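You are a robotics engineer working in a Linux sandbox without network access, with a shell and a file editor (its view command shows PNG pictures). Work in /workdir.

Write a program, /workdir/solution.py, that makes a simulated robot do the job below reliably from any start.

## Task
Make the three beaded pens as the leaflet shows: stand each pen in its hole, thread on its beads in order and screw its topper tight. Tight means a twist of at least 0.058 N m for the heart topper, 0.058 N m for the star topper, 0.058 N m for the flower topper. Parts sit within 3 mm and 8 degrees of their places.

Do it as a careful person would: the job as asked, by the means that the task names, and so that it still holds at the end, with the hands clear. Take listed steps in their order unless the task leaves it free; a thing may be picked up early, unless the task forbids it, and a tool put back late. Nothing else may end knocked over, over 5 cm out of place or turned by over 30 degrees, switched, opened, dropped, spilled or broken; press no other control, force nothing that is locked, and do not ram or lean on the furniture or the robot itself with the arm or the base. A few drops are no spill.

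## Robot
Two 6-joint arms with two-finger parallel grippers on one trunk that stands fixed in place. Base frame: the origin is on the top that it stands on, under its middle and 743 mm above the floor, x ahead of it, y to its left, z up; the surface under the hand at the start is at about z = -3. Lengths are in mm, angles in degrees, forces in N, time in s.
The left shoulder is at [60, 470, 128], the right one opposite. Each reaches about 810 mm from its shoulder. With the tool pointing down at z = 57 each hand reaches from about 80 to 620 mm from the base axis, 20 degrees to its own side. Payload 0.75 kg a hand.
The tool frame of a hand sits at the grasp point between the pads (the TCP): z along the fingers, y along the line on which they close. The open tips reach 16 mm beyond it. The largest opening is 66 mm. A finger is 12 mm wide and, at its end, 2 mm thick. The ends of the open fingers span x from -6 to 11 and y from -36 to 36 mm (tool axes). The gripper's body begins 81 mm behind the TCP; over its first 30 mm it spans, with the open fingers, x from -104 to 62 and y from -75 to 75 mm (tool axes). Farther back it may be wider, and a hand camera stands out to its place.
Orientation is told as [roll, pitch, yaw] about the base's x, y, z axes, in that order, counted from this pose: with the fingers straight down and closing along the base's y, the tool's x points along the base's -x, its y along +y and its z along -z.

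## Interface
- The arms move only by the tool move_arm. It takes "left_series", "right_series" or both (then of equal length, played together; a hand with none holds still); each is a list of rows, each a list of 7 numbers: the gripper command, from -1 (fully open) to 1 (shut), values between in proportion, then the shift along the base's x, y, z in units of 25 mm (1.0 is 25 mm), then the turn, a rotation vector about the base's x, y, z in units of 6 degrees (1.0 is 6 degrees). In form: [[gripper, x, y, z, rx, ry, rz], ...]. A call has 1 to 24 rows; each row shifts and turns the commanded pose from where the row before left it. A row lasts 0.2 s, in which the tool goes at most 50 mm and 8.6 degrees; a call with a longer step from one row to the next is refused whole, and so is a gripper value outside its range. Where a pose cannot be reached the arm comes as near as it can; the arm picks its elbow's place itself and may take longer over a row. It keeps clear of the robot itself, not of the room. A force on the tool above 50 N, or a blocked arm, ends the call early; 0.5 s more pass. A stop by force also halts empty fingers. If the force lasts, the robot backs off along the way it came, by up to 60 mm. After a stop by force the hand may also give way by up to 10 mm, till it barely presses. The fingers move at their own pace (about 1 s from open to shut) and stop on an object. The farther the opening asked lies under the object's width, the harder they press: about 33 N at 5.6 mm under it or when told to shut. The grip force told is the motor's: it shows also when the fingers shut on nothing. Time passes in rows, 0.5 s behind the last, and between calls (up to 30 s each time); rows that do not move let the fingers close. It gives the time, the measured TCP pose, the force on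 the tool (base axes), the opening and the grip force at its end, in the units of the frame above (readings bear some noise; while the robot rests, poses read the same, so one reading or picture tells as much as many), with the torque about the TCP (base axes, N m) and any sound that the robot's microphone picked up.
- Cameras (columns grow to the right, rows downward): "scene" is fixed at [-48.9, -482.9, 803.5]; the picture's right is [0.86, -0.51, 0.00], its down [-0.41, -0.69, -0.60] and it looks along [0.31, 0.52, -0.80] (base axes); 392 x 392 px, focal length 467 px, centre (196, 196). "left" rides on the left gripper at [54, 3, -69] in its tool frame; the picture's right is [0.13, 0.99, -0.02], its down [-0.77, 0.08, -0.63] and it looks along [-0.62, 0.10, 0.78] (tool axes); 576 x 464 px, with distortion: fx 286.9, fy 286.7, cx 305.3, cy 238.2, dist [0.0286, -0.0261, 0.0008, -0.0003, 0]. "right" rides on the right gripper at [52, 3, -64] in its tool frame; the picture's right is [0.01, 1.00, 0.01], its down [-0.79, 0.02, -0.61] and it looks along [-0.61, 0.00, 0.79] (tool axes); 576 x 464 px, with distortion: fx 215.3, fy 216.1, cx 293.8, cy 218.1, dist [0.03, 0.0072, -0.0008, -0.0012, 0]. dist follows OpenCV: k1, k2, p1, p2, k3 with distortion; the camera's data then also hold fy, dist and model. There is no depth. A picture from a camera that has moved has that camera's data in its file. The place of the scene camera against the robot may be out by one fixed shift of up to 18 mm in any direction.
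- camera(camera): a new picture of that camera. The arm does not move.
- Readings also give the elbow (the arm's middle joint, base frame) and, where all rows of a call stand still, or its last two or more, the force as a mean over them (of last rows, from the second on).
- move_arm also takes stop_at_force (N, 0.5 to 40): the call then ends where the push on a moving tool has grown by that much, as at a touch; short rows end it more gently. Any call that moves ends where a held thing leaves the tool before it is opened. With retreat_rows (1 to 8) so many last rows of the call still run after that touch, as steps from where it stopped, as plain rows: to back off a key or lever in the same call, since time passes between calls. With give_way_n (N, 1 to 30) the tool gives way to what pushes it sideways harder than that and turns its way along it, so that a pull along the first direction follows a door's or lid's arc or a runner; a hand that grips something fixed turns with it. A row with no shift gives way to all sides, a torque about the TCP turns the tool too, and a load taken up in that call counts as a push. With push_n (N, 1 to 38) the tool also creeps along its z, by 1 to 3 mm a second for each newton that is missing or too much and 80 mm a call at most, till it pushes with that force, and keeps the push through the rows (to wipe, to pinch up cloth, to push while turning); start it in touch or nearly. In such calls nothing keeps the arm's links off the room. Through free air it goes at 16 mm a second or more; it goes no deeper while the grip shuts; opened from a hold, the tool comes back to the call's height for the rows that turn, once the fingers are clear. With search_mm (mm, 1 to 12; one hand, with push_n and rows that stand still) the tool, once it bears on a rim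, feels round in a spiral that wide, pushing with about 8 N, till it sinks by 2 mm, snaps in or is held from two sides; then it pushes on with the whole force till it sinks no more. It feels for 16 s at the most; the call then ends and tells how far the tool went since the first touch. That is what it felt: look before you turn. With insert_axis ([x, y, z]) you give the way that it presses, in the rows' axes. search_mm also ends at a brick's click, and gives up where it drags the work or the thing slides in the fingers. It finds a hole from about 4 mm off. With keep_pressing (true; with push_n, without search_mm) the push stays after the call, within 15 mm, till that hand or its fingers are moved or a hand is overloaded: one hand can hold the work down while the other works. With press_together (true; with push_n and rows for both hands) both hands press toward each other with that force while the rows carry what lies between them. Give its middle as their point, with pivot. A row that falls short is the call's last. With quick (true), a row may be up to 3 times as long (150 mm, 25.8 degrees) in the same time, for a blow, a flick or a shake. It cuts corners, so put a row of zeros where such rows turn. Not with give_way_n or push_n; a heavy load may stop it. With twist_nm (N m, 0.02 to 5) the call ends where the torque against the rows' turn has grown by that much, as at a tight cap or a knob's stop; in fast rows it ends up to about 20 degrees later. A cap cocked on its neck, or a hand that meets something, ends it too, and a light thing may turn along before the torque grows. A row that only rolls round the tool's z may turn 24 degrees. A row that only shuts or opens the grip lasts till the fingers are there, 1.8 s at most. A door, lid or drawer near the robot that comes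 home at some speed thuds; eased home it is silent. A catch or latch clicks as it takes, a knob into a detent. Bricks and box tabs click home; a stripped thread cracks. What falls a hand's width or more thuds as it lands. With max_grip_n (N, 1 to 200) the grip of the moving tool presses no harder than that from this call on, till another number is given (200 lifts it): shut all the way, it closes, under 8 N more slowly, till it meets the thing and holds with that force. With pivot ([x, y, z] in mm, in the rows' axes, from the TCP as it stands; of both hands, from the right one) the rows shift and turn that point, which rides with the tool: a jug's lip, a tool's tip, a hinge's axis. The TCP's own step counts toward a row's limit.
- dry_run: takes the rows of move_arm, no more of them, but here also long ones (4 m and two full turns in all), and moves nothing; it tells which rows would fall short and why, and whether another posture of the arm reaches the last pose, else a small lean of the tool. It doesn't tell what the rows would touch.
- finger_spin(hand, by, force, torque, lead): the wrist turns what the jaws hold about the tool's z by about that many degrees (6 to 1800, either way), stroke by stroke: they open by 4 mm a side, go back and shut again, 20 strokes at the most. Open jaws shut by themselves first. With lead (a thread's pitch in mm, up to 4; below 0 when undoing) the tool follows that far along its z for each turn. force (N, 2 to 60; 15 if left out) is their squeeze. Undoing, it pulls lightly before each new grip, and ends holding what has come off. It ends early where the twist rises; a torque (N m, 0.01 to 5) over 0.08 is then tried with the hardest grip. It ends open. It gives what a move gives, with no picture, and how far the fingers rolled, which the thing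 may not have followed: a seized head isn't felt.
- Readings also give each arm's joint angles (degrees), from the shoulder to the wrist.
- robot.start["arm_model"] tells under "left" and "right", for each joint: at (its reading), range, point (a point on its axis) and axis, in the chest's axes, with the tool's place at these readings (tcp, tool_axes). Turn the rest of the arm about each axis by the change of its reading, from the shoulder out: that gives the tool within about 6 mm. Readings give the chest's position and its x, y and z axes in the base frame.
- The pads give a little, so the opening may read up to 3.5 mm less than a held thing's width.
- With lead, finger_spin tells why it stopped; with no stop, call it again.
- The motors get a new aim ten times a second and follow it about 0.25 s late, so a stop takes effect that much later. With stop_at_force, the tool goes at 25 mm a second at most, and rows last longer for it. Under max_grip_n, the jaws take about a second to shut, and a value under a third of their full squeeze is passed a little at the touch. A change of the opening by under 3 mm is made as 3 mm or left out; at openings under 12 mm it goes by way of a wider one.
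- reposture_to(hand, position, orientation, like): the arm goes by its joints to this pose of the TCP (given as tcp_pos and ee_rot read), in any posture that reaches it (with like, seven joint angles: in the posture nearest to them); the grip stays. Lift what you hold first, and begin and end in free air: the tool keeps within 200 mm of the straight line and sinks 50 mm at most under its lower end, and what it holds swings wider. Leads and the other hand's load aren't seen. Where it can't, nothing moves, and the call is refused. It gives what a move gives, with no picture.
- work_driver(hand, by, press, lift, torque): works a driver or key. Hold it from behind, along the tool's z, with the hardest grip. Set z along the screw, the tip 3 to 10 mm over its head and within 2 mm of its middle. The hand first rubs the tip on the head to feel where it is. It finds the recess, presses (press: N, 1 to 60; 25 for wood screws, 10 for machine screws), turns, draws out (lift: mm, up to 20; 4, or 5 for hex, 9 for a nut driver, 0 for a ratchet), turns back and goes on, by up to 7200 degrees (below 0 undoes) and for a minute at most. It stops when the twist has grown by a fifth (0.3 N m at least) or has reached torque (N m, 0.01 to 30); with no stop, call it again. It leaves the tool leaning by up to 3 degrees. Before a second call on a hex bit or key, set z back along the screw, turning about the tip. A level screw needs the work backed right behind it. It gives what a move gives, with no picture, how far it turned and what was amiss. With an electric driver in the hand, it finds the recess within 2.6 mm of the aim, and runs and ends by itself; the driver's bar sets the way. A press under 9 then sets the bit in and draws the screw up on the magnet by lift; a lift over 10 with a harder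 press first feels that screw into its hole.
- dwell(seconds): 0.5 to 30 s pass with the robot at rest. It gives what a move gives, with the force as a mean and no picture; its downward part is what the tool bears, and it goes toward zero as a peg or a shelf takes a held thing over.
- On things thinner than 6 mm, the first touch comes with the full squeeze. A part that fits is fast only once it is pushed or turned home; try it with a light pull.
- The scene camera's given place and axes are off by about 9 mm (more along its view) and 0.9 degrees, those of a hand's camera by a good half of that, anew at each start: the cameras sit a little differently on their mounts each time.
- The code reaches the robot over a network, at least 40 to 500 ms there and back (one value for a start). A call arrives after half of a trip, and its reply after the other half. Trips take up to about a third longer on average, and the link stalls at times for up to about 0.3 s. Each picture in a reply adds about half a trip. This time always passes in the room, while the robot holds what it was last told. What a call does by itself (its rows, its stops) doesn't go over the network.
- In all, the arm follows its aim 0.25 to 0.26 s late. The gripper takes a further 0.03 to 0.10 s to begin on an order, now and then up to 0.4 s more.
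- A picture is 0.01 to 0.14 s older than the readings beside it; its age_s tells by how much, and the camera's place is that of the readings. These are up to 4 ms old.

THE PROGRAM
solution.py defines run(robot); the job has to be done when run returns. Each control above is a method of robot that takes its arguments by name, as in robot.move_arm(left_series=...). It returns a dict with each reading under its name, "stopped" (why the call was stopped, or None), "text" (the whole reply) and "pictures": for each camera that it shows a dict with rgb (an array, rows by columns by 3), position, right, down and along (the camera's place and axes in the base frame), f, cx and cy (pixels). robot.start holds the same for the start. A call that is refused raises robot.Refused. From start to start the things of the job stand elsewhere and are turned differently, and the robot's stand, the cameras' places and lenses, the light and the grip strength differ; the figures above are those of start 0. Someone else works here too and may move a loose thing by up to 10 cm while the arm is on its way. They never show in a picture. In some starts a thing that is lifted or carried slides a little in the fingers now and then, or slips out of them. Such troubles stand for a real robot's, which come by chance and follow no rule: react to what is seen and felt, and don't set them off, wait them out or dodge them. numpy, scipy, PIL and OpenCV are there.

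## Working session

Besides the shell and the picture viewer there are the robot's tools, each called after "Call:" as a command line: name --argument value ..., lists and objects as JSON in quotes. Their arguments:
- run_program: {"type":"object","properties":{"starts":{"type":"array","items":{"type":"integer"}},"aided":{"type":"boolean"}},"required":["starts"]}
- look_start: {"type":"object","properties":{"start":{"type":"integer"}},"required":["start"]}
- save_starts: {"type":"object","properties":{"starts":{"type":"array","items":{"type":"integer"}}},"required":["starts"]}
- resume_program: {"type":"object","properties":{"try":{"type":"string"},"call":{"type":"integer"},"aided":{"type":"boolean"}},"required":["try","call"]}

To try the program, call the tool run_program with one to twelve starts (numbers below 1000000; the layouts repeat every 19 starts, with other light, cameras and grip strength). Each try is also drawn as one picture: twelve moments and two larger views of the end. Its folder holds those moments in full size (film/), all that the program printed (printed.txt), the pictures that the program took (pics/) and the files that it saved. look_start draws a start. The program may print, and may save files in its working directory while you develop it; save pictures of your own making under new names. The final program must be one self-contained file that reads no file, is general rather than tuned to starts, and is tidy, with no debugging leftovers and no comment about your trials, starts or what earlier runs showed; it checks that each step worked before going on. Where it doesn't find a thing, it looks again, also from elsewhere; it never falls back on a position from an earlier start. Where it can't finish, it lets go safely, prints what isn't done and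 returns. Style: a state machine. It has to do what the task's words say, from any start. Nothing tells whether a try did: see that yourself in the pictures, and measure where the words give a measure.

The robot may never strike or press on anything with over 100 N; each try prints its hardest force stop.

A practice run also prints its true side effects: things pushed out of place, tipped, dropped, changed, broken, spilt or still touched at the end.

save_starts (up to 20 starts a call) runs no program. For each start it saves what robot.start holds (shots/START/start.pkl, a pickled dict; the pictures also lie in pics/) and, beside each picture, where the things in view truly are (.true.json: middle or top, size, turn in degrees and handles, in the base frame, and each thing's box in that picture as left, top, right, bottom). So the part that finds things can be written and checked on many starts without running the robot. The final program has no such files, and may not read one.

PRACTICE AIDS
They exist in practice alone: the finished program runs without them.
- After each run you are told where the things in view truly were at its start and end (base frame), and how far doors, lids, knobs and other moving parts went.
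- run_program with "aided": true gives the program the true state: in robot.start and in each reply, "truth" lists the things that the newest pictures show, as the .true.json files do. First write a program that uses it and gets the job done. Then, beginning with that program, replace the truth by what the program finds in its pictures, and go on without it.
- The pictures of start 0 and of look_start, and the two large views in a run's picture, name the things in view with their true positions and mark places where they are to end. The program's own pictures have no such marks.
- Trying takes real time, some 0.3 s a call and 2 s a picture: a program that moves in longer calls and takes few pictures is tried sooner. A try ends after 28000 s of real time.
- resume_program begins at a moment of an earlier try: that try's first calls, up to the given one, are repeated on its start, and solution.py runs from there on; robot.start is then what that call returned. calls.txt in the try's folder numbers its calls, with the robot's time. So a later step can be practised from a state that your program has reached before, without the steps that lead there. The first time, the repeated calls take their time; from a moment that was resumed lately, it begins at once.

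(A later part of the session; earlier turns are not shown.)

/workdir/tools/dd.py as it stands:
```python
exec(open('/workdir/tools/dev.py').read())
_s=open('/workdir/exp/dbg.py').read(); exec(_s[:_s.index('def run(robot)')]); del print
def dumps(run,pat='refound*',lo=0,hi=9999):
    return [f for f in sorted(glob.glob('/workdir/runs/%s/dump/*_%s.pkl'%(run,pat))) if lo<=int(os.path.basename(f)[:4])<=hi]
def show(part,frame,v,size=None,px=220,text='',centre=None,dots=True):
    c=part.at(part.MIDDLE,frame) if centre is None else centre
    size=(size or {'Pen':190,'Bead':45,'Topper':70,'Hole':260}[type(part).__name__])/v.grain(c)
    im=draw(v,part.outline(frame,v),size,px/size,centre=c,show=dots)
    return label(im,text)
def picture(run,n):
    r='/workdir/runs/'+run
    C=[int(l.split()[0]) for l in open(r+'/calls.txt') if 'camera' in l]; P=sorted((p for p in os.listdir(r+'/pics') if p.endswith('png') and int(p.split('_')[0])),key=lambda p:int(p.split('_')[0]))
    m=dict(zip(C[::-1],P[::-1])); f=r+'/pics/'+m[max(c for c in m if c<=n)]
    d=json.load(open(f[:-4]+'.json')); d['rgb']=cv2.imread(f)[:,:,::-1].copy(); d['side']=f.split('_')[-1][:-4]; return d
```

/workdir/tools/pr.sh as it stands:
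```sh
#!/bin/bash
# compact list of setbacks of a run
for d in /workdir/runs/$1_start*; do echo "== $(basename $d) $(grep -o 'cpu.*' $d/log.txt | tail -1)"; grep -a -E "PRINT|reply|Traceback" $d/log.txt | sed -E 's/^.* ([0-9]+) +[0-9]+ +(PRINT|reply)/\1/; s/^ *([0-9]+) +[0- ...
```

Call:
run_program --starts '[9,11,33,36,40,41,42,43,44,45]' --aided true

```text
start 9: the program ran to its end; ended at 1901 s after 1015 calls; force stops 0; side effects: none; picture: runs/029_start9/film.png
truly, at the start (base frame, mm): pink pen middle [284.0, 238.0, 18.0], turned -89.0 degrees; white bead middle [152.0, -26.0, 1.0], turned -115.0 degrees; red bead middle [429.0, -258.0, 13.0], turned -42.0 degrees; pink bead middle [326.0, -279.0, 1.0], turned -129.0 degrees; teal pen middle [283.0, 292.0, 18.0], turned -89.0 degrees; blue bead middle [287.0, -191.0, 13.0], turned 129.0 degrees; white bead middle [427.0, -109.0, 13.0], turned 137.0 degrees; teal bead middle [190.0, -212.0, 1.0], turned -12.0 degrees; purple pen middle [286.0, 184.0, 18.0], turned -89.0 degrees; yellow bead middle [422.0, 116.0, 13.0], turned -14.0 degrees; purple bead middle [242.0, -32.0, 14.0], turned -96.0 degrees; white bead middle [164.0, -107.0, 1.0], turned 83.0 degrees; heart topper middle [234.0, -77.0, 10.0], turned -77.0 degrees; star topper middle [140.0, 95.0, -2.0], turned 19.0 degrees; flower topper middle [106.0, 5.0, -2.0], turned -19.0 degrees; pen stand middle [317.0, 29.0, 25.0], turned -89.0 degrees
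truly, at the end (base frame, mm): pink pen middle [322.0, 100.0, 82.0], turned 30.0 degrees; white bead middle [323.0, 101.0, 103.0], turned -173.0 degrees; red bead middle [323.0, 101.0, 121.0], turned 176.0 degrees; pink bead middle [324.0, 101.0, 139.0], turned 127.0 degrees; teal pen middle [320.0, 31.0, 82.0], turned 169.0 degrees; blue bead middle [320.0, 31.0, 103.0], turned -17.0 degrees; white bead middle [319.0, 33.0, 121.0], turned 53.0 degrees; teal bead middle [319.0, 33.0, 139.0], turned -61.0 degrees; purple pen middle [319.0, -41.0, 82.0], turned -100.0 degrees; yellow bead middle [319.0, -41.0, 103.0], turned -32.0 degrees; purple bead middle [317.0, -41.0, 121.0], turned -66.0 degrees; white bead middle [317.0, -42.0, 139.0], turned 68.0 degrees; heart topper middle [324.0, 102.0, 166.0], turned 90.0 degrees; star topper middle [319.0, 34.0, 167.0], turned -90.0 degrees; flower topper middle [316.0, -42.0, 167.0], turned 89.0 degrees; blue towel middle [409.0, -456.0, 17.0], its own corners [[324.0, -406.0, -5.0], [394.0, -549.0, -5.0], [346.0, -544.0, 30.0], [513.0, -326.0, -5.0]], 25% lying open
all three pens are done

start 11: the program ran to its end; ended at 2347 s after 1192 calls; force stops 0; side effects: none; picture: runs/029_start11/film.png
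truly, at the start (base frame, mm): pink pen middle [317.0, 186.0, 20.0], turned -88.0 degrees; white bead middle [299.0, -200.0, 15.0], turned 3.0 degrees; red bead middle [448.0, -249.0, 15.0], turned -75.0 degrees; pink bead middle [201.0, -193.0, 3.0], turned 106.0 degrees; purple pen middle [318.0, 132.0, 20.0], turned -89.0 degrees; blue bead middle [197.0, -109.0, 3.0], turned 164.0 degrees; white bead middle [474.0, -16.0, 3.0], turned -68.0 degrees; purple bead middle [349.0, -343.0, 3.0], turned -77.0 degrees; teal pen middle [316.0, 237.0, 20.0], turned -89.0 degrees; yellow bead middle [420.0, -42.0, 15.0], turned -172.0 degrees; teal bead middle [225.0, -229.0, 3.0], turned 4.0 degrees; white bead middle [339.0, -260.0, 15.0], turned -141.0 degrees; heart topper middle [268.0, -120.0, 12.0], turned 57.0 degrees; star topper middle [95.0, 73.0, 0.0], turned 72.0 degrees; flower topper middle [273.0, -60.0, 12.0], turned -94.0 degrees; pen stand middle [349.0, -16.0, 27.0], turned -89.0 degrees
truly, at the end (base frame, mm): pink pen middle [345.0, 53.0, 82.0], turned -116.0 degrees; white bead middle [343.0, -15.0, 119.0], turned -39.0 degrees; red bead middle [345.0, 54.0, 119.0], turned 118.0 degrees; pink bead middle [345.0, 55.0, 137.0], turned -117.0 degrees; purple pen middle [344.0, -15.0, 82.0], turned 94.0 degrees; blue bead middle [344.0, -15.0, 102.0], turned 129.0 degrees; white bead middle [345.0, 54.0, 102.0], turned -107.0 degrees; purple bead middle [342.0, -16.0, 137.0], turned -86.0 degrees; teal pen middle [348.0, -83.0, 82.0], turned 125.0 degrees; yellow bead middle [348.0, -84.0, 102.0], turned -50.0 degrees; teal bead middle [349.0, -85.0, 119.0], turned -130.0 degrees; white bead middle [349.0, -85.0, 137.0], turned 113.0 degrees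; heart topper middle [346.0, 55.0, 162.0], turned 90.0 degrees; star topper middle [342.0, -16.0, 163.0], turned -88.0 degrees; flower topper middle [350.0, -86.0, 163.0], turned -89.0 degrees; blue towel middle [440.0, -501.0, 19.0], its own corners [[356.0, -451.0, -3.0], [425.0, -594.0, -3.0], [377.0, -589.0, 32.0], [544.0, -371.0, -3.0]], 25% lying open
all three pens are done

start 33: the program ran to its end; ended at 2325 s after 1078 calls; force stops 0; side effects: none; picture: runs/029_start33/film.png
truly, at the start (base frame, mm): pink pen middle [283.0, 235.0, 23.0], turned -94.0 degrees; white bead middle [110.0, -85.0, 7.0], turned -139.0 degrees; red bead middle [400.0, -216.0, 7.0], turned -1.0 degrees; pink bead middle [148.0, -142.0, 7.0], turned 33.0 degrees; teal pen middle [286.0, 286.0, 23.0], turned -94.0 degrees; blue bead middle [195.0, 23.0, 18.0], turned 46.0 degrees; white bead middle [354.0, -185.0, 18.0], turned 60.0 degrees; teal bead middle [281.0, -298.0, 7.0], turned 138.0 degrees; purple pen middle [280.0, 184.0, 23.0], turned -94.0 degrees; yellow bead middle [425.0, 21.0, 7.0], turned 33.0 degrees; purple bead middle [156.0, -193.0, 7.0], turned 29.0 degrees; white bead middle [190.0, -168.0, 18.0], turned -113.0 degrees; heart topper middle [272.0, -180.0, 15.0], turned -82.0 degrees; star topper middle [77.0, 148.0, 4.0], turned -60.0 degrees; flower topper middle [120.0, -28.0, 4.0], turned 111.0 degrees; pen stand middle [296.0, 36.0, 30.0], turned -94.0 degrees
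truly, at the end (base frame, mm): pink pen middle [295.0, 101.0, 84.0], turned 2.0 degrees; white bead middle [296.0, 100.0, 103.0], turned 171.0 degrees; red bead middle [297.0, 101.0, 120.0], turned -24.0 degrees; pink bead middle [297.0, 101.0, 137.0], turned -31.0 degrees; teal pen middle [287.0, 36.0, 84.0], turned 94.0 degrees; blue bead middle [287.0, 36.0, 103.0], turned 9.0 degrees; white bead middle [286.0, 36.0, 120.0], turned 36.0 degrees; teal bead middle [286.0, 36.0, 137.0], turned -148.0 degrees; purple pen middle [285.0, -30.0, 84.0], turned -30.0 degrees; yellow bead middle [285.0, -30.0, 103.0], turned -41.0 degrees; purple bead middle [286.0, -30.0, 120.0], turned -86.0 degrees; white bead middle [286.0, -30.0, 137.0], turned 93.0 degrees; heart topper middle [298.0, 101.0, 162.0], turned 84.0 degrees; star topper middle [285.0, 37.0, 163.0], turned 85.0 degrees; flower topper middle [287.0, -30.0, 163.0], turned 85.0 degrees; blue towel middle [344.0, -456.0, 23.0], its own corners [[265.0, -399.0, 1.0], [321.0, -547.0, 1.0], [274.0, -537.0, 36.0], [460.0, -336.0, 1.0]], 25% lying open
all three pens are done

start 36: the program ran to its end; ended at 2104 s after 997 calls; force stops 0; side effects: none; picture: runs/029_start36/film.png
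truly, at the start (base frame, mm): pink pen middle [272.0, 167.0, 19.0], turned -93.0 degrees; white bead middle [164.0, -322.0, 13.0], turned -113.0 degrees; red bead middle [376.0, -311.0, 13.0], turned 85.0 degrees; pink bead middle [240.0, -373.0, 1.0], turned 11.0 degrees; teal pen middle [275.0, 222.0, 19.0], turned -93.0 degrees; blue bead middle [180.0, -60.0, 13.0], turned 25.0 degrees; white bead middle [346.0, -148.0, 13.0], turned 168.0 degrees; teal bead middle [255.0, -309.0, 13.0], turned -115.0 degrees; purple pen middle [269.0, 112.0, 19.0], turned -93.0 degrees; yellow bead middle [289.0, -232.0, 13.0], turned 38.0 degrees; purple bead middle [135.0, -71.0, 1.0], turned -36.0 degrees; white bead middle [137.0, -167.0, 1.0], turned 140.0 degrees; heart topper middle [202.0, -142.0, 10.0], turned 53.0 degrees; star topper middle [74.0, 85.0, -2.0], turned -4.0 degrees; flower topper middle [45.0, -257.0, -2.0], turned 19.0 degrees; teal t-shirt middle [396.0, 458.0, 27.0], its own corners (two of the hem, then the upper outer ends) [[316.0, 467.0, -7.0], [392.0, 481.0, -7.0], [407.0, 359.0, -7.0], [340.0, 534.0, -6.0]], the middle of its top edge [485.0, 400.0, -7.0], 17% lying open
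truly, at the end (base frame, mm): pink pen middle [294.0, 21.0, 84.0], turned 109.0 degrees; white bead middle [283.0, -116.0, 142.0], turned -76.0 degrees; red bead middle [293.0, 20.0, 123.0], turned 121.0 degrees; pink bead middle [293.0, 19.0, 142.0], turned -172.0 degrees; teal pen middle [288.0, -49.0, 84.0], turned 132.0 degrees; blue bead middle [287.0, -49.0, 104.0], turned 37.0 degrees; white bead middle [293.0, 21.0, 104.0], turned 29.0 degrees; teal bead middle [286.0, -49.0, 142.0], turned -58.0 degrees; purple pen middle [284.0, -118.0, 84.0], turned 95.0 degrees; yellow bead middle [283.0, -117.0, 104.0], turned -76.0 degrees; purple bead middle [283.0, -117.0, 123.0], turned 170.0 degrees; white bead middle [286.0, -49.0, 123.0], turned 115.0 degrees; heart topper middle [293.0, 19.0, 168.0], turned -93.0 degrees; star topper middle [285.0, -49.0, 170.0], turned -94.0 degrees; flower topper middle [283.0, -115.0, 170.0], turned -92.0 degrees; blue towel middle [339.0, -538.0, 17.0], its own corners [[259.0, -482.0, -5.0], [317.0, -629.0, -5.0], [270.0, -620.0, 30.0], [454.0, -417.0, -5.0]], 25% lying open
all three pens are done

start 40: the program ran to its end; ended at 2001 s after 978 calls; force stops 0; side effects: none; picture: runs/029_start40/film.png
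truly, at the start (base frame, mm): pink pen middle [215.0, 159.0, 24.0], turned -94.0 degrees; white bead middle [89.0, -43.0, 7.0], turned -124.0 degrees; red bead middle [250.0, -345.0, 7.0], turned -74.0 degrees; pink bead middle [193.0, -278.0, 19.0], turned 175.0 degrees; teal pen middle [219.0, 210.0, 24.0], turned -94.0 degrees; blue bead middle [143.0, -197.0, 19.0], turned 143.0 degrees; white bead middle [331.0, -17.0, 19.0], turned -135.0 degrees; teal bead middle [113.0, -298.0, 19.0], turned -43.0 degrees; purple pen middle [212.0, 108.0, 24.0], turned -94.0 degrees; yellow bead middle [346.0, -205.0, 7.0], turned -38.0 degrees; purple bead middle [163.0, -116.0, 19.0], turned -99.0 degrees; white bead middle [105.0, -120.0, 7.0], turned 2.0 degrees; heart topper middle [120.0, -252.0, 16.0], turned -1.0 degrees; star topper middle [104.0, 118.0, 4.0], turned 82.0 degrees; flower topper middle [54.0, -162.0, 4.0], turned -54.0 degrees; pen stand middle [228.0, -42.0, 31.0], turned -94.0 degrees
truly, at the end (base frame, mm): pink pen middle [232.0, 22.0, 85.0], turned 126.0 degrees; white bead middle [226.0, -40.0, 121.0], turned -80.0 degrees; red bead middle [233.0, 21.0, 121.0], turned 86.0 degrees; pink bead middle [234.0, 21.0, 139.0], turned -45.0 degrees; teal pen middle [227.0, -41.0, 85.0], turned 57.0 degrees; blue bead middle [226.0, -41.0, 104.0], turned 91.0 degrees; white bead middle [233.0, 22.0, 104.0], turned -94.0 degrees; teal bead middle [226.0, -40.0, 139.0], turned 58.0 degrees; purple pen middle [222.0, -110.0, 85.0], turned 98.0 degrees; yellow bead middle [222.0, -111.0, 104.0], turned -19.0 degrees; purple bead middle [222.0, -111.0, 121.0], turned -19.0 degrees; white bead middle [221.0, -112.0, 139.0], turned 41.0 degrees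; heart topper middle [234.0, 21.0, 164.0], turned -93.0 degrees; star topper middle [226.0, -39.0, 165.0], turned -94.0 degrees; flower topper middle [221.0, -113.0, 165.0], turned 88.0 degrees; teal t-shirt middle [341.0, 462.0, 34.0], its own corners (two of the hem, then the upper outer ends) [[261.0, 472.0, 0.0], [338.0, 485.0, 0.0], [351.0, 363.0, 0.0], [285.0, 539.0, 1.0]], the middle of its top edge [429.0, 403.0, 0.0], 17% lying open
all three pens are done

start 41: the program ran to its end; ended at 2133 s after 1007 calls; force stops 0; side effects: none; picture: runs/029_start41/film.png
truly, at the start (base frame, mm): pink pen middle [269.0, 217.0, 22.0], turned -86.0 degrees; white bead middle [259.0, -255.0, 17.0], turned -111.0 degrees; red bead middle [441.0, -259.0, 17.0], turned -27.0 degrees; pink bead middle [301.0, -287.0, 17.0], turned -136.0 degrees; purple pen middle [273.0, 162.0, 22.0], turned -86.0 degrees; blue bead middle [177.0, -173.0, 4.0], turned 34.0 degrees; white bead middle [419.0, -172.0, 17.0], turned -22.0 degrees; purple bead middle [228.0, -31.0, 17.0], turned -77.0 degrees; teal pen middle [265.0, 272.0, 22.0], turned -86.0 degrees; yellow bead middle [440.0, -24.0, 4.0], turned 50.0 degrees; teal bead middle [181.0, -248.0, 4.0], turned -85.0 degrees; white bead middle [233.0, -108.0, 17.0], turned -60.0 degrees; heart topper middle [102.0, -80.0, 1.0], turned -142.0 degrees; star topper middle [226.0, 111.0, 14.0], turned -158.0 degrees; flower topper middle [190.0, -37.0, 7.0], turned 155.0 degrees; pen stand middle [313.0, 6.0, 29.0], turned -86.0 degrees
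truly, at the end (base frame, mm): pink pen middle [302.0, 75.0, 88.0], turned -73.0 degrees; white bead middle [314.0, -69.0, 146.0], turned 179.0 degrees; red bead middle [303.0, 76.0, 127.0], turned 52.0 degrees; pink bead middle [303.0, 77.0, 146.0], turned -110.0 degrees; purple pen middle [307.0, 4.0, 88.0], turned 36.0 degrees; blue bead middle [307.0, 4.0, 108.0], turned -19.0 degrees; white bead middle [306.0, 5.0, 127.0], turned -73.0 degrees; purple bead middle [306.0, 5.0, 146.0], turned -111.0 degrees; teal pen middle [316.0, -68.0, 88.0], turned 157.0 degrees; yellow bead middle [315.0, -68.0, 108.0], turned 103.0 degrees; teal bead middle [314.0, -69.0, 127.0], turned -79.0 degrees; white bead middle [303.0, 75.0, 108.0], turned 131.0 degrees; heart topper middle [304.0, 78.0, 172.0], turned 94.0 degrees; star topper middle [305.0, 5.0, 174.0], turned -83.0 degrees; flower topper middle [190.0, -44.0, 8.0], turned 74.0 degrees; teal t-shirt middle [354.0, 520.0, 30.0], its own corners (two of the hem, then the upper outer ends) [[274.0, 519.0, -3.0], [348.0, 543.0, -4.0], [378.0, 423.0, -4.0], [289.0, 589.0, -2.0]], the middle of its top edge [450.0, 474.0, -3.0], 17% lying open
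not done: fit the flower topper, tighten the flower topper, turn the flower topper to the front

start 42: the program ran to its end; ended at 1896 s after 1005 calls; force stops 0; side effects: none; picture: runs/029_start42/film.png
truly, at the start (base frame, mm): pink pen middle [242.0, 280.0, 24.0], turned -88.0 degrees; white bead middle [146.0, 64.0, 8.0], turned 160.0 degrees; red bead middle [303.0, -201.0, 8.0], turned -138.0 degrees; pink bead middle [295.0, -243.0, 8.0], turned 175.0 degrees; teal pen middle [240.0, 330.0, 24.0], turned -88.0 degrees; blue bead middle [231.0, -161.0, 19.0], turned -96.0 degrees; white bead middle [326.0, -36.0, 19.0], turned 91.0 degrees; teal bead middle [142.0, -48.0, 8.0], turned 129.0 degrees; purple pen middle [243.0, 230.0, 24.0], turned -88.0 degrees; yellow bead middle [398.0, -16.0, 8.0], turned -23.0 degrees; purple bead middle [187.0, -97.0, 19.0], turned -37.0 degrees; white bead middle [258.0, -115.0, 19.0], turned -2.0 degrees; heart topper middle [101.0, 16.0, 5.0], turned -35.0 degrees; star topper middle [83.0, 234.0, 5.0], turned -21.0 degrees; flower topper middle [197.0, 91.0, 27.0], turned -82.0 degrees; pen stand middle [274.0, 86.0, 30.0], turned -88.0 degrees
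truly, at the end (base frame, mm): pink pen middle [269.0, 152.0, 83.0], turned 97.0 degrees; white bead middle [269.0, 153.0, 102.0], turned 170.0 degrees; red bead middle [269.0, 153.0, 119.0], turned -158.0 degrees; pink bead middle [269.0, 154.0, 136.0], turned 41.0 degrees; teal pen middle [273.0, 86.0, 83.0], turned 158.0 degrees; blue bead middle [272.0, 86.0, 102.0], turned -146.0 degrees; white bead middle [271.0, 85.0, 119.0], turned 111.0 degrees; teal bead middle [271.0, 85.0, 136.0], turned -152.0 degrees; purple pen middle [277.0, 24.0, 83.0], turned 37.0 degrees; yellow bead middle [277.0, 24.0, 102.0], turned -37.0 degrees; purple bead middle [277.0, 25.0, 119.0], turned -92.0 degrees; white bead middle [277.0, 26.0, 136.0], turned -64.0 degrees; heart topper middle [269.0, 154.0, 161.0], turned -87.0 degrees; star topper middle [270.0, 85.0, 162.0], turned 94.0 degrees; flower topper middle [276.0, 27.0, 162.0], turned 94.0 degrees; blue towel middle [371.0, -398.0, 24.0], its own corners [[286.0, -349.0, 2.0], [357.0, -491.0, 2.0], [309.0, -486.0, 37.0], [474.0, -267.0, 2.0]], 25% lying open
all three pens are done

start 43: the program ran to its end; ended at 2189 s after 1030 calls; force stops 0; side effects: none; picture: runs/029_start43/film.png
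truly, at the start (base frame, mm): pink pen middle [303.0, 277.0, 18.0], turned -85.0 degrees; white bead middle [374.0, -265.0, 1.0], turned 176.0 degrees; red bead middle [470.0, -162.0, 13.0], turned 64.0 degrees; pink bead middle [164.0, -3.0, 1.0], turned 1.0 degrees; purple pen middle [308.0, 223.0, 18.0], turned -85.0 degrees; blue bead middle [207.0, -46.0, 1.0], turned 73.0 degrees; white bead middle [408.0, -55.0, 13.0], turned 1.0 degrees; purple bead middle [293.0, -208.0, 13.0], turned -2.0 degrees; teal pen middle [298.0, 332.0, 18.0], turned -85.0 degrees; yellow bead middle [424.0, 15.0, 13.0], turned -148.0 degrees; teal bead middle [238.0, -166.0, 1.0], turned -171.0 degrees; white bead middle [299.0, -114.0, 13.0], turned 141.0 degrees; heart topper middle [284.0, 70.0, 10.0], turned 26.0 degrees; star topper middle [233.0, 155.0, 10.0], turned -161.0 degrees; flower topper middle [147.0, -32.0, -2.0], turned 28.0 degrees; pen stand middle [350.0, 69.0, 25.0], turned -85.0 degrees
truly, at the end (base frame, mm): pink pen middle [341.0, 141.0, 83.0], turned 119.0 degrees; white bead middle [354.0, 3.0, 140.0], turned -44.0 degrees; red bead middle [341.0, 142.0, 122.0], turned -146.0 degrees; pink bead middle [341.0, 143.0, 140.0], turned 64.0 degrees; purple pen middle [348.0, 69.0, 83.0], turned -23.0 degrees; blue bead middle [348.0, 68.0, 104.0], turned -49.0 degrees; white bead middle [341.0, 142.0, 104.0], turned -32.0 degrees; purple bead middle [348.0, 68.0, 141.0], turned 83.0 degrees; teal pen middle [355.0, 2.0, 83.0], turned 1.0 degrees; yellow bead middle [355.0, 2.0, 104.0], turned 11.0 degrees; teal bead middle [355.0, 3.0, 122.0], turned -58.0 degrees; white bead middle [348.0, 68.0, 122.0], turned 55.0 degrees; heart topper middle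 [341.0, 143.0, 167.0], turned 95.0 degrees; star topper middle [348.0, 68.0, 168.0], turned 95.0 degrees; flower topper middle [354.0, 4.0, 168.0], turned -84.0 degrees; blue towel middle [472.0, -409.0, 16.0], its own corners [[384.0, -365.0, -6.0], [463.0, -503.0, -6.0], [415.0, -501.0, 29.0], [568.0, -273.0, -6.0]], 25% lying open
all three pens are done

start 44: the program ran to its end; ended at 2020 s after 980 calls; force stops 0; side effects: none; picture: runs/029_start44/film.png
truly, at the start (base frame, mm): pink pen middle [300.0, 229.0, 18.0], turned -88.0 degrees; white bead middle [184.0, -141.0, 1.0], turned -29.0 degrees; red bead middle [398.0, -256.0, 13.0], turned 42.0 degrees; pink bead middle [318.0, -158.0, 13.0], turned -174.0 degrees; teal pen middle [299.0, 283.0, 18.0], turned -88.0 degrees; blue bead middle [166.0, -210.0, 1.0], turned -15.0 degrees; white bead middle [357.0, -202.0, 13.0], turned -154.0 degrees; teal bead middle [178.0, -78.0, 1.0], turned -21.0 degrees; purple pen middle [302.0, 176.0, 18.0], turned -88.0 degrees; yellow bead middle [462.0, -58.0, 1.0], turned 80.0 degrees; purple bead middle [206.0, -40.0, 1.0], turned 9.0 degrees; white bead middle [204.0, -248.0, 1.0], turned 159.0 degrees; heart topper middle [282.0, -93.0, 10.0], turned -91.0 degrees; star topper middle [169.0, 132.0, -2.0], turned 141.0 degrees; flower topper middle [120.0, 9.0, -2.0], turned -45.0 degrees; pen stand middle [333.0, 22.0, 26.0], turned -88.0 degrees
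truly, at the end (base frame, mm): pink pen middle [331.0, 91.0, 82.0], turned 84.0 degrees; white bead middle [331.0, 92.0, 102.0], turned -32.0 degrees; red bead middle [332.0, 93.0, 121.0], turned -153.0 degrees; pink bead middle [332.0, 93.0, 139.0], turned 81.0 degrees; teal pen middle [331.0, 23.0, 82.0], turned -141.0 degrees; blue bead middle [331.0, 23.0, 103.0], turned 26.0 degrees; white bead middle [333.0, -51.0, 139.0], turned 123.0 degrees; teal bead middle [331.0, 24.0, 139.0], turned 84.0 degrees; purple pen middle [333.0, -49.0, 82.0], turned 57.0 degrees; yellow bead middle [334.0, -50.0, 103.0], turned 80.0 degrees; purple bead middle [333.0, -50.0, 121.0], turned -7.0 degrees; white bead middle [331.0, 24.0, 121.0], turned -17.0 degrees; heart topper middle [332.0, 93.0, 165.0], turned -90.0 degrees; star topper middle [330.0, 26.0, 166.0], turned -88.0 degrees; flower topper middle [332.0, -52.0, 166.0], turned -86.0 degrees; blue towel middle [426.0, -463.0, 17.0], its own corners [[341.0, -414.0, -5.0], [411.0, -556.0, -5.0], [363.0, -551.0, 30.0], [530.0, -333.0, -5.0]], 25% lying open
all three pens are done

start 45: the program ran to its end; ended at 2258 s after 985 calls; force stops 0; side effects: none; picture: runs/029_start45/film.png
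truly, at the start (base frame, mm): pink pen middle [237.0, 187.0, 25.0], turned -85.0 degrees; white bead middle [229.0, -146.0, 20.0], turned 63.0 degrees; red bead middle [421.0, -311.0, 8.0], turned -8.0 degrees; pink bead middle [114.0, -144.0, 8.0], turned -68.0 degrees; teal pen middle [233.0, 240.0, 25.0], turned -85.0 degrees; blue bead middle [174.0, -253.0, 8.0], turned -159.0 degrees; white bead middle [446.0, -152.0, 9.0], turned -153.0 degrees; teal bead middle [299.0, -350.0, 8.0], turned -19.0 degrees; purple pen middle [242.0, 133.0, 25.0], turned -85.0 degrees; yellow bead middle [382.0, -178.0, 20.0], turned -97.0 degrees; purple bead middle [280.0, -309.0, 20.0], turned -100.0 degrees; white bead middle [141.0, -190.0, 8.0], turned 89.0 degrees; heart topper middle [164.0, -67.0, 12.0], turned -105.0 degrees; star topper middle [212.0, 35.0, 17.0], turned 177.0 degrees; flower topper middle [199.0, -34.0, 30.0], turned 14.0 degrees; pen stand middle [281.0, -18.0, 33.0], turned -85.0 degrees
truly, at the end (base frame, mm): pink pen middle [267.0, 47.0, 89.0], turned 15.0 degrees; white bead middle [266.0, 47.0, 109.0], turned -23.0 degrees; red bead middle [266.0, 47.0, 127.0], turned 2.0 degrees; pink bead middle [265.0, 47.0, 145.0], turned -141.0 degrees; teal pen middle [273.0, -23.0, 89.0], turned -8.0 degrees; blue bead middle [273.0, -24.0, 109.0], turned -55.0 degrees; white bead middle [273.0, -24.0, 127.0], turned 114.0 degrees; teal bead middle [272.0, -25.0, 145.0], turned -76.0 degrees; purple pen middle [282.0, -91.0, 89.0], turned 61.0 degrees; yellow bead middle [283.0, -91.0, 109.0], turned -137.0 degrees; purple bead middle [283.0, -92.0, 127.0], turned -142.0 degrees; white bead middle [284.0, -91.0, 145.0], turned 36.0 degrees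; heart topper middle [265.0, 47.0, 171.0], turned 94.0 degrees; star topper middle [272.0, -25.0, 172.0], turned 96.0 degrees; flower topper middle [285.0, -92.0, 172.0], turned 94.0 degrees; teal t-shirt middle [319.0, 497.0, 35.0], its own corners (two of the hem, then the upper outer ends) [[238.0, 495.0, 1.0], [312.0, 519.0, 1.0], [343.0, 400.0, 0.0], [253.0, 565.0, 2.0]], the middle of its top edge [415.0, 452.0, 1.0], 17% lying open
all three pens are done
```

```bash
cd /workdir && tools/pr.sh 029; cat tools/L; cat exp/dbg.py
```

```text
== 029_start11 cpu 95 mem 312
383 fit: white bead does not go onto its seat
874 flower topper is tight at 0.11 N m
1021 star topper is tight at 0.10 N m
1168 heart topper is tight at 0.12 N m
1192 all three pens are done
== 029_start33 cpu 75 mem 306
719 flower topper is tight at 0.16 N m
861 star topper is tight at 0.10 N m
1015 heart topper is tight at 0.11 N m
1078 all three pens are done
== 029_start36 cpu 77 mem 330
681 flower topper is tight at 0.11 N m
696 locate: star topper has to be looked for anew
828 star topper is tight at 0.11 N m
972 heart topper is tight at 0.13 N m
997 all three pens are done
== 029_start40 cpu 73 mem 297
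680 flower topper is tight at 0.11 N m
819 star topper is tight at 0.11 N m
955 heart topper is tight at 0.14 N m
978 all three pens are done
== 029_start41 cpu 85 mem 311
228 locate: blue bead has to be looked for anew
566 take: fingers have missed flower topper
574 locate: flower topper has to be looked for anew
647 seek: flower topper is nowhere to be seen x2
652 check: flower topper is not in its place x2
840 star topper is tight at 0.12 N m
986 heart topper is tight at 0.11 N m
1007 not done: fit flower topper, tighten flower topper, turn flower topper to front
== 029_start42 cpu 73 mem 309
699 flower topper is tight at 0.13 N m
836 star topper is tight at 0.11 N m
981 heart topper is tight at 0.14 N m
1005 all three pens are done
== 029_start43 cpu 80 mem 318
691 flower topper is tight at 0.13 N m
837 star topper is tight at 0.14 N m
1006 heart topper is tight at 0.12 N m
1030 all three pens are done
== 029_start44 cpu 71 mem 320
358 locate: white bead has to be looked for anew
683 flower topper is tight at 0.13 N m
824 star topper is tight at 0.13 N m
955 heart topper is tight at 0.11 N m
980 all three pens are done
== 029_start45 cpu 81 mem 327
653 flower topper is tight at 0.11 N m
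825 star topper is tight at 0.11 N m
960 heart topper is tight at 0.11 N m
985 all three pens are done
== 029_start9 cpu 77 mem 300
714 flower topper is tight at 0.12 N m
851 star topper is tight at 0.14 N m
991 heart topper is tight at 0.12 N m
1015 all three pens are done
#!/bin/bash
awk -v a=$2 -v b=$3 '$1>=a && $1<=b' /workdir/runs/$1/log.txt | sed 's/  */ /g; s/ cpu.*//' | cut -d' ' -f1,2,4- | cut -c1-150

# ======================= development only
import json,resource,pickle,time,os,sys,traceback,builtins
np.set_printoptions(suppress=True,linewidth=200,precision=1)
G=globals()
class D: maps={}; n=0; t=0; truth=[]; pics={}; d=None; job=None; f=None; robot=None; cpu=0
def log(*a): builtins.print('%4d %6.0f'%(D.n,D.t),*a,file=D.f,flush=True)
def print(*a):
    D.f.write("\n"*("tight" in a[0]))
    log('PRINT',*a)
    if 'done' in a[0]: builtins.print(a[0][:150])
class Tap:
    def __init__(s,r): s.r=r; s.start=r.start; s.Refused=r.Refused; s.take(r.start)
    def take(s,rep):
        D.t=rep.get('t',D.t)
        if rep.get('truth'): D.truth=rep['truth']
        for t in rep.get('truth') or []:
            if t['name']=='pen stand':
                D.stand=t; c=np.r_[t['centre'],t['yaw']]
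                if norm(c-getattr(D,'sc',c))>1.9: log('  STAND',c-D.sc); D.sc=c
                D.sc=getattr(D,'sc',c)
        for h,p in (rep.get('pictures') or {}).items():
            p['rgb']=np.ascontiguousarray(p['rgb'],np.uint8); D.pics[hash(p['rgb'][::37,::41].tobytes())]=os.path.abspath('pics/%03d_%s.png'%(D.n,h))
    def __getattr__(s,n):
        def f(**kw):
            rep=getattr(s.r,n)(**kw); D.n+=1; s.take(rep)
            ex={k:v for k,v in rep.items() if k[:4] not in('left','righ','ches','t','text','pict','trut','scen') and k!='stops so far' and v}
            if ex: log('  reply',n,ex)
            return rep
        return f
class Pk(pickle.Pickler):
    def persistent_id(s,o):
        if isinstance(o,type) and G.get(o.__name__) is o and o.__module__==Job.__module__: return ('g',o.__name__)
        if isinstance(o,Tap): return ('robot',0)
        if isinstance(o,cv2.SIFT): return ('sift',0)
        if isinstance(o,np.ndarray) and o.ndim==3 and o.dtype==np.uint8: return ('pic',D.pics.get(hash(o[::37,::41].tobytes())))
        if isinstance(o,np.ndarray) and o.shape==(464,576): return ('none',0)
        if isinstance(o,Calibration) and D.job.build: return ('none',0)
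class Un(pickle.Unpickler):
    def persistent_load(s,p):
        k,v=p
        if k=='pic':
            if not v: return None
            r=os.path.dirname(os.path.dirname(v))
            if r not in D.maps:
                C=[int(l.split()[0]) for l in open(r+'/calls.txt') if 'camera' in l]; P=sorted((p for p in os.listdir(r+'/pics') if p.endswith('png') and int(p.split('_')[0])),key=lambda p:int(p.split('_')[0]))
                D.maps[r]=dict(zip(C[::-1],P[::-1]))
            im=cv2.imread(r+'/pics/'+D.maps[r].get(int(os.path.basename(v).split('_')[0]),'x'))
            if im is None: return None
            im=im[:,:,::-1].copy(); D.pics[hash(im[::37,::41].tobytes())]=v; return im
        return G[v] if k=='g' else D.robot if k=='robot' else None
def dump(name,o):
    os.makedirs('dump',exist_ok=True)
    with open('dump/%04d_%s.pkl'%(D.n,name),'wb') as f: Pk(f).dump(o)
def load(f): return Un(open(f,'rb')).load()
def vs(part,frame=None):
    frame=part.frame if frame is None else frame
    if frame is None or isinstance(part,Hole): return ''
    c=part.at({'Pen':71.15,'Bead':0}.get(type(part).__name__,16.5 if part.colour=='red' else 17.9),frame)
    o='%s tilt %.0f'%(c,angle_between(frame[:3,2],EZ)/DEG)
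    T=[t for t in D.truth if t['name']==str(part)]
    if T and D.d is not None:
        t=min(T,key=lambda t:norm(t['centre']+D.d-c)); o+=' | err %s tilt %s'%(c-t['centre']-D.d,t['tilt'])
    return o
def wrap(owner,name,after=None,before=None):
    f=G[name] if owner is None else getattr(owner,name)
    def g(*a,**k):
        if before: before(*a,**k)
        r=f(*a,**k)
        if after: after(r,*a,**k)
        return r
    G.__setitem__(name,g) if owner is None else setattr(owner,name,g)
def instrument():
    for st in State:
        if st is State.DONE: continue
        def mk(st,f):
            def g(job):
                if job.scene and D.d is None and hasattr(D,'stand'):
                    k=job.scene.kit; t=D.stand; D.d=k.frame[:3,3]-[*t['centre'][:2],(t['centre'][2]+21*k.scale+sum(t['foot_top_z'])+42*k.scale)/3]
                if st.name not in('SURVEY','CHOOSE'):
                    dump('S_'+st.name,(job,D.d)); log(st.name,job.part or '','cpu %.0f mem %d'%(time.process_time(),resource.getrusage(0).ru_maxrss/1e3))
                try: return f(job)
                except Setback: raise
                except Exception: log(traceback.format_exc()); raise
            return g
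        setattr(Job,st.name.lower(),mk(st,getattr(Job,st.name.lower())))
    def refound(r,part,views,spread,guesses=None,doubt=None):
        dump('refound_%s'%str(part).replace(' ','_'),(part,views,spread,guesses,r)); log('    refound',part,'%.2f'%r[1],vs(part,r[0]))
    wrap(Part,'refound',refound)
    wrap(None,'checked_from_above',lambda r,sc,a,p:log('  above',vs(p)))
    wrap(None,'pick_up',lambda r,sc,p,g:log('  held',g.arm.opening,'exp %.1f'%g.width),lambda sc,p,g:log('  grasp',g.arm.side,'cost %.1f'%g.cost,'z',g.tool[:3,2],'y',g.tool[:3,1],'open %.0f'%g.opening,vs(p)))
    wrap(None,'trial_lift',lambda r,a,t:log('  lift %.1f by %.1f'%(r,a.miss(t))))
    wrap(Fitting,'gauge',lambda r,f:log('  gauge depth %.1f aside %.1f slant %.1f'%(*r,f.slant()/DEG),f.watcher and f.watcher.side,vs(f.part)))
    wrap(Arm,'follow',lambda r,a,path:(D.jf.write(json.dumps([D.n,a.side,len(path),a.way_out is not None]+[np.round(np.degrees(x),3).tolist() for x in(path[0],path[-1],np.zeros(6),a.heading*DEG,a.joints)])+'\n'),D.jf.flush()))
    wrap(Arm,'settle',lambda r,a,g,*k:log('  settled',a.tool[:3,3]-g[:3,3]))
    wrap(Arm,'shut_on',lambda r,a,w,*k:r or log('  shut',a.opening,'exp %.1f'%w))
    wrap(Turning,'roll',lambda r,t,ang,press=0:ang>0 and (D.f.write(' %d'%round(100*r))),None)
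    wrap(Turning,'regrip',lambda r,t:D.f.write(' |'))
def run(robot):
    D.f=open('log.txt','w'); D.jf=open('joints.txt','w'); instrument()
    if RESUME:
        D.n=int(os.path.basename(RESUME)[:4]); D.robot=Tap(robot); D.job,D.d=load(RESUME)
        if 'left_tcp_pos' in robot.start: D.job.body.reading=robot.start
        D.job.run(State[RESUME.split('_S_')[1][:-4]])
    else:
        D.robot=Tap(robot); D.job=Job(D.robot); D.job.run()
```

```bash
cd /workdir && tools/L 029_start41 540 660 | head -90; cat tools/pic.py; grep -h "lift" runs/029_*/log.txt | head -5
```

```text
 542 CHECK pink bead
 547 refound stand 0.81 
 547 refound pink pen 0.83 [311.6 76.8 89.7] tilt 2 | err [-0.1 0.1 -0.3] tilt 2
 547 refound pink bead 0.90 [312.8 76.4 148. ] tilt 2 | err [0.1 0.8 0. ] tilt 2
 547 LOCATE flower topper
 553 refound flower topper 0.91 [192.2 -36.9 9. ] tilt 77 | err [ 0.5 -0.6 0. ] tilt 76
 553 TAKE flower topper
 553 grasp right cost 2.6 z [ 0.3 -0.5 -0.8] y [-0.8 0.4 -0.5] open 33 [192.2 -36.9 9. ] tilt 77 | err [ 0.5 -0.6 -0. ] tilt 76
 557 above [192.4 -37.1 9. ] tilt 77 | err [ 0.7 -0.7 -0. ] tilt 76
 559 lift 7.0 by 13.2
 564 settled [-0.4 -0.2 -0.8]
 566 shut 11.2 exp 25.0
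 566 PRINT take: the fingers have missed the flower topper
 566 RECOVER flower topper
 568 LOCATE flower topper
 574 refound flower topper 0.30 [195.1 -40.8 10.8] tilt 55 | err [ 4.4 1.5 -0.2] tilt 90
 574 PRINT locate: the flower topper has to be looked for anew
 574 RECOVER flower topper
 574 SEEK flower topper
 583 refound flower topper 0.37 [190.1 -53.3 6.4] tilt 112 | err [ -0.6 -11. -4.6] tilt 90
 647 PRINT seek: the flower topper is nowhere to be seen
 647 RECOVER flower topper
 647 CHECK flower topper
 652 refound stand 0.79 
 652 refound teal pen 0.81 [319.9 -64.5 89.7] tilt 2 | err [ 0.2 0.8 -0.4] tilt 2
 652 refound flower topper 0.00 [316.9 -66.2 178.4] tilt 3 | err [126.2 -23.9 167.4] tilt 90
 652 PRINT check: the flower topper is not in its place
 652 RECOVER flower topper
 652 SEEK flower topper
# pic.py run:call ...
exec(open('/workdir/tools/dd.py').read())
sheet([label(picture(x.split(':')[0],int(x.split(':')[1]))['rgb'][::-1,::-1].copy(),x) for x in sys.argv[1:]],3,scale=.9)
  75    147   lift 8.3 by 14.6
  79    154   lift 9.9 by 14.7
 112    220   lift 9.1 by 13.4
 118    230   lift 8.0 by 14.7
 153    305   lift 8.7 by 14.4
```

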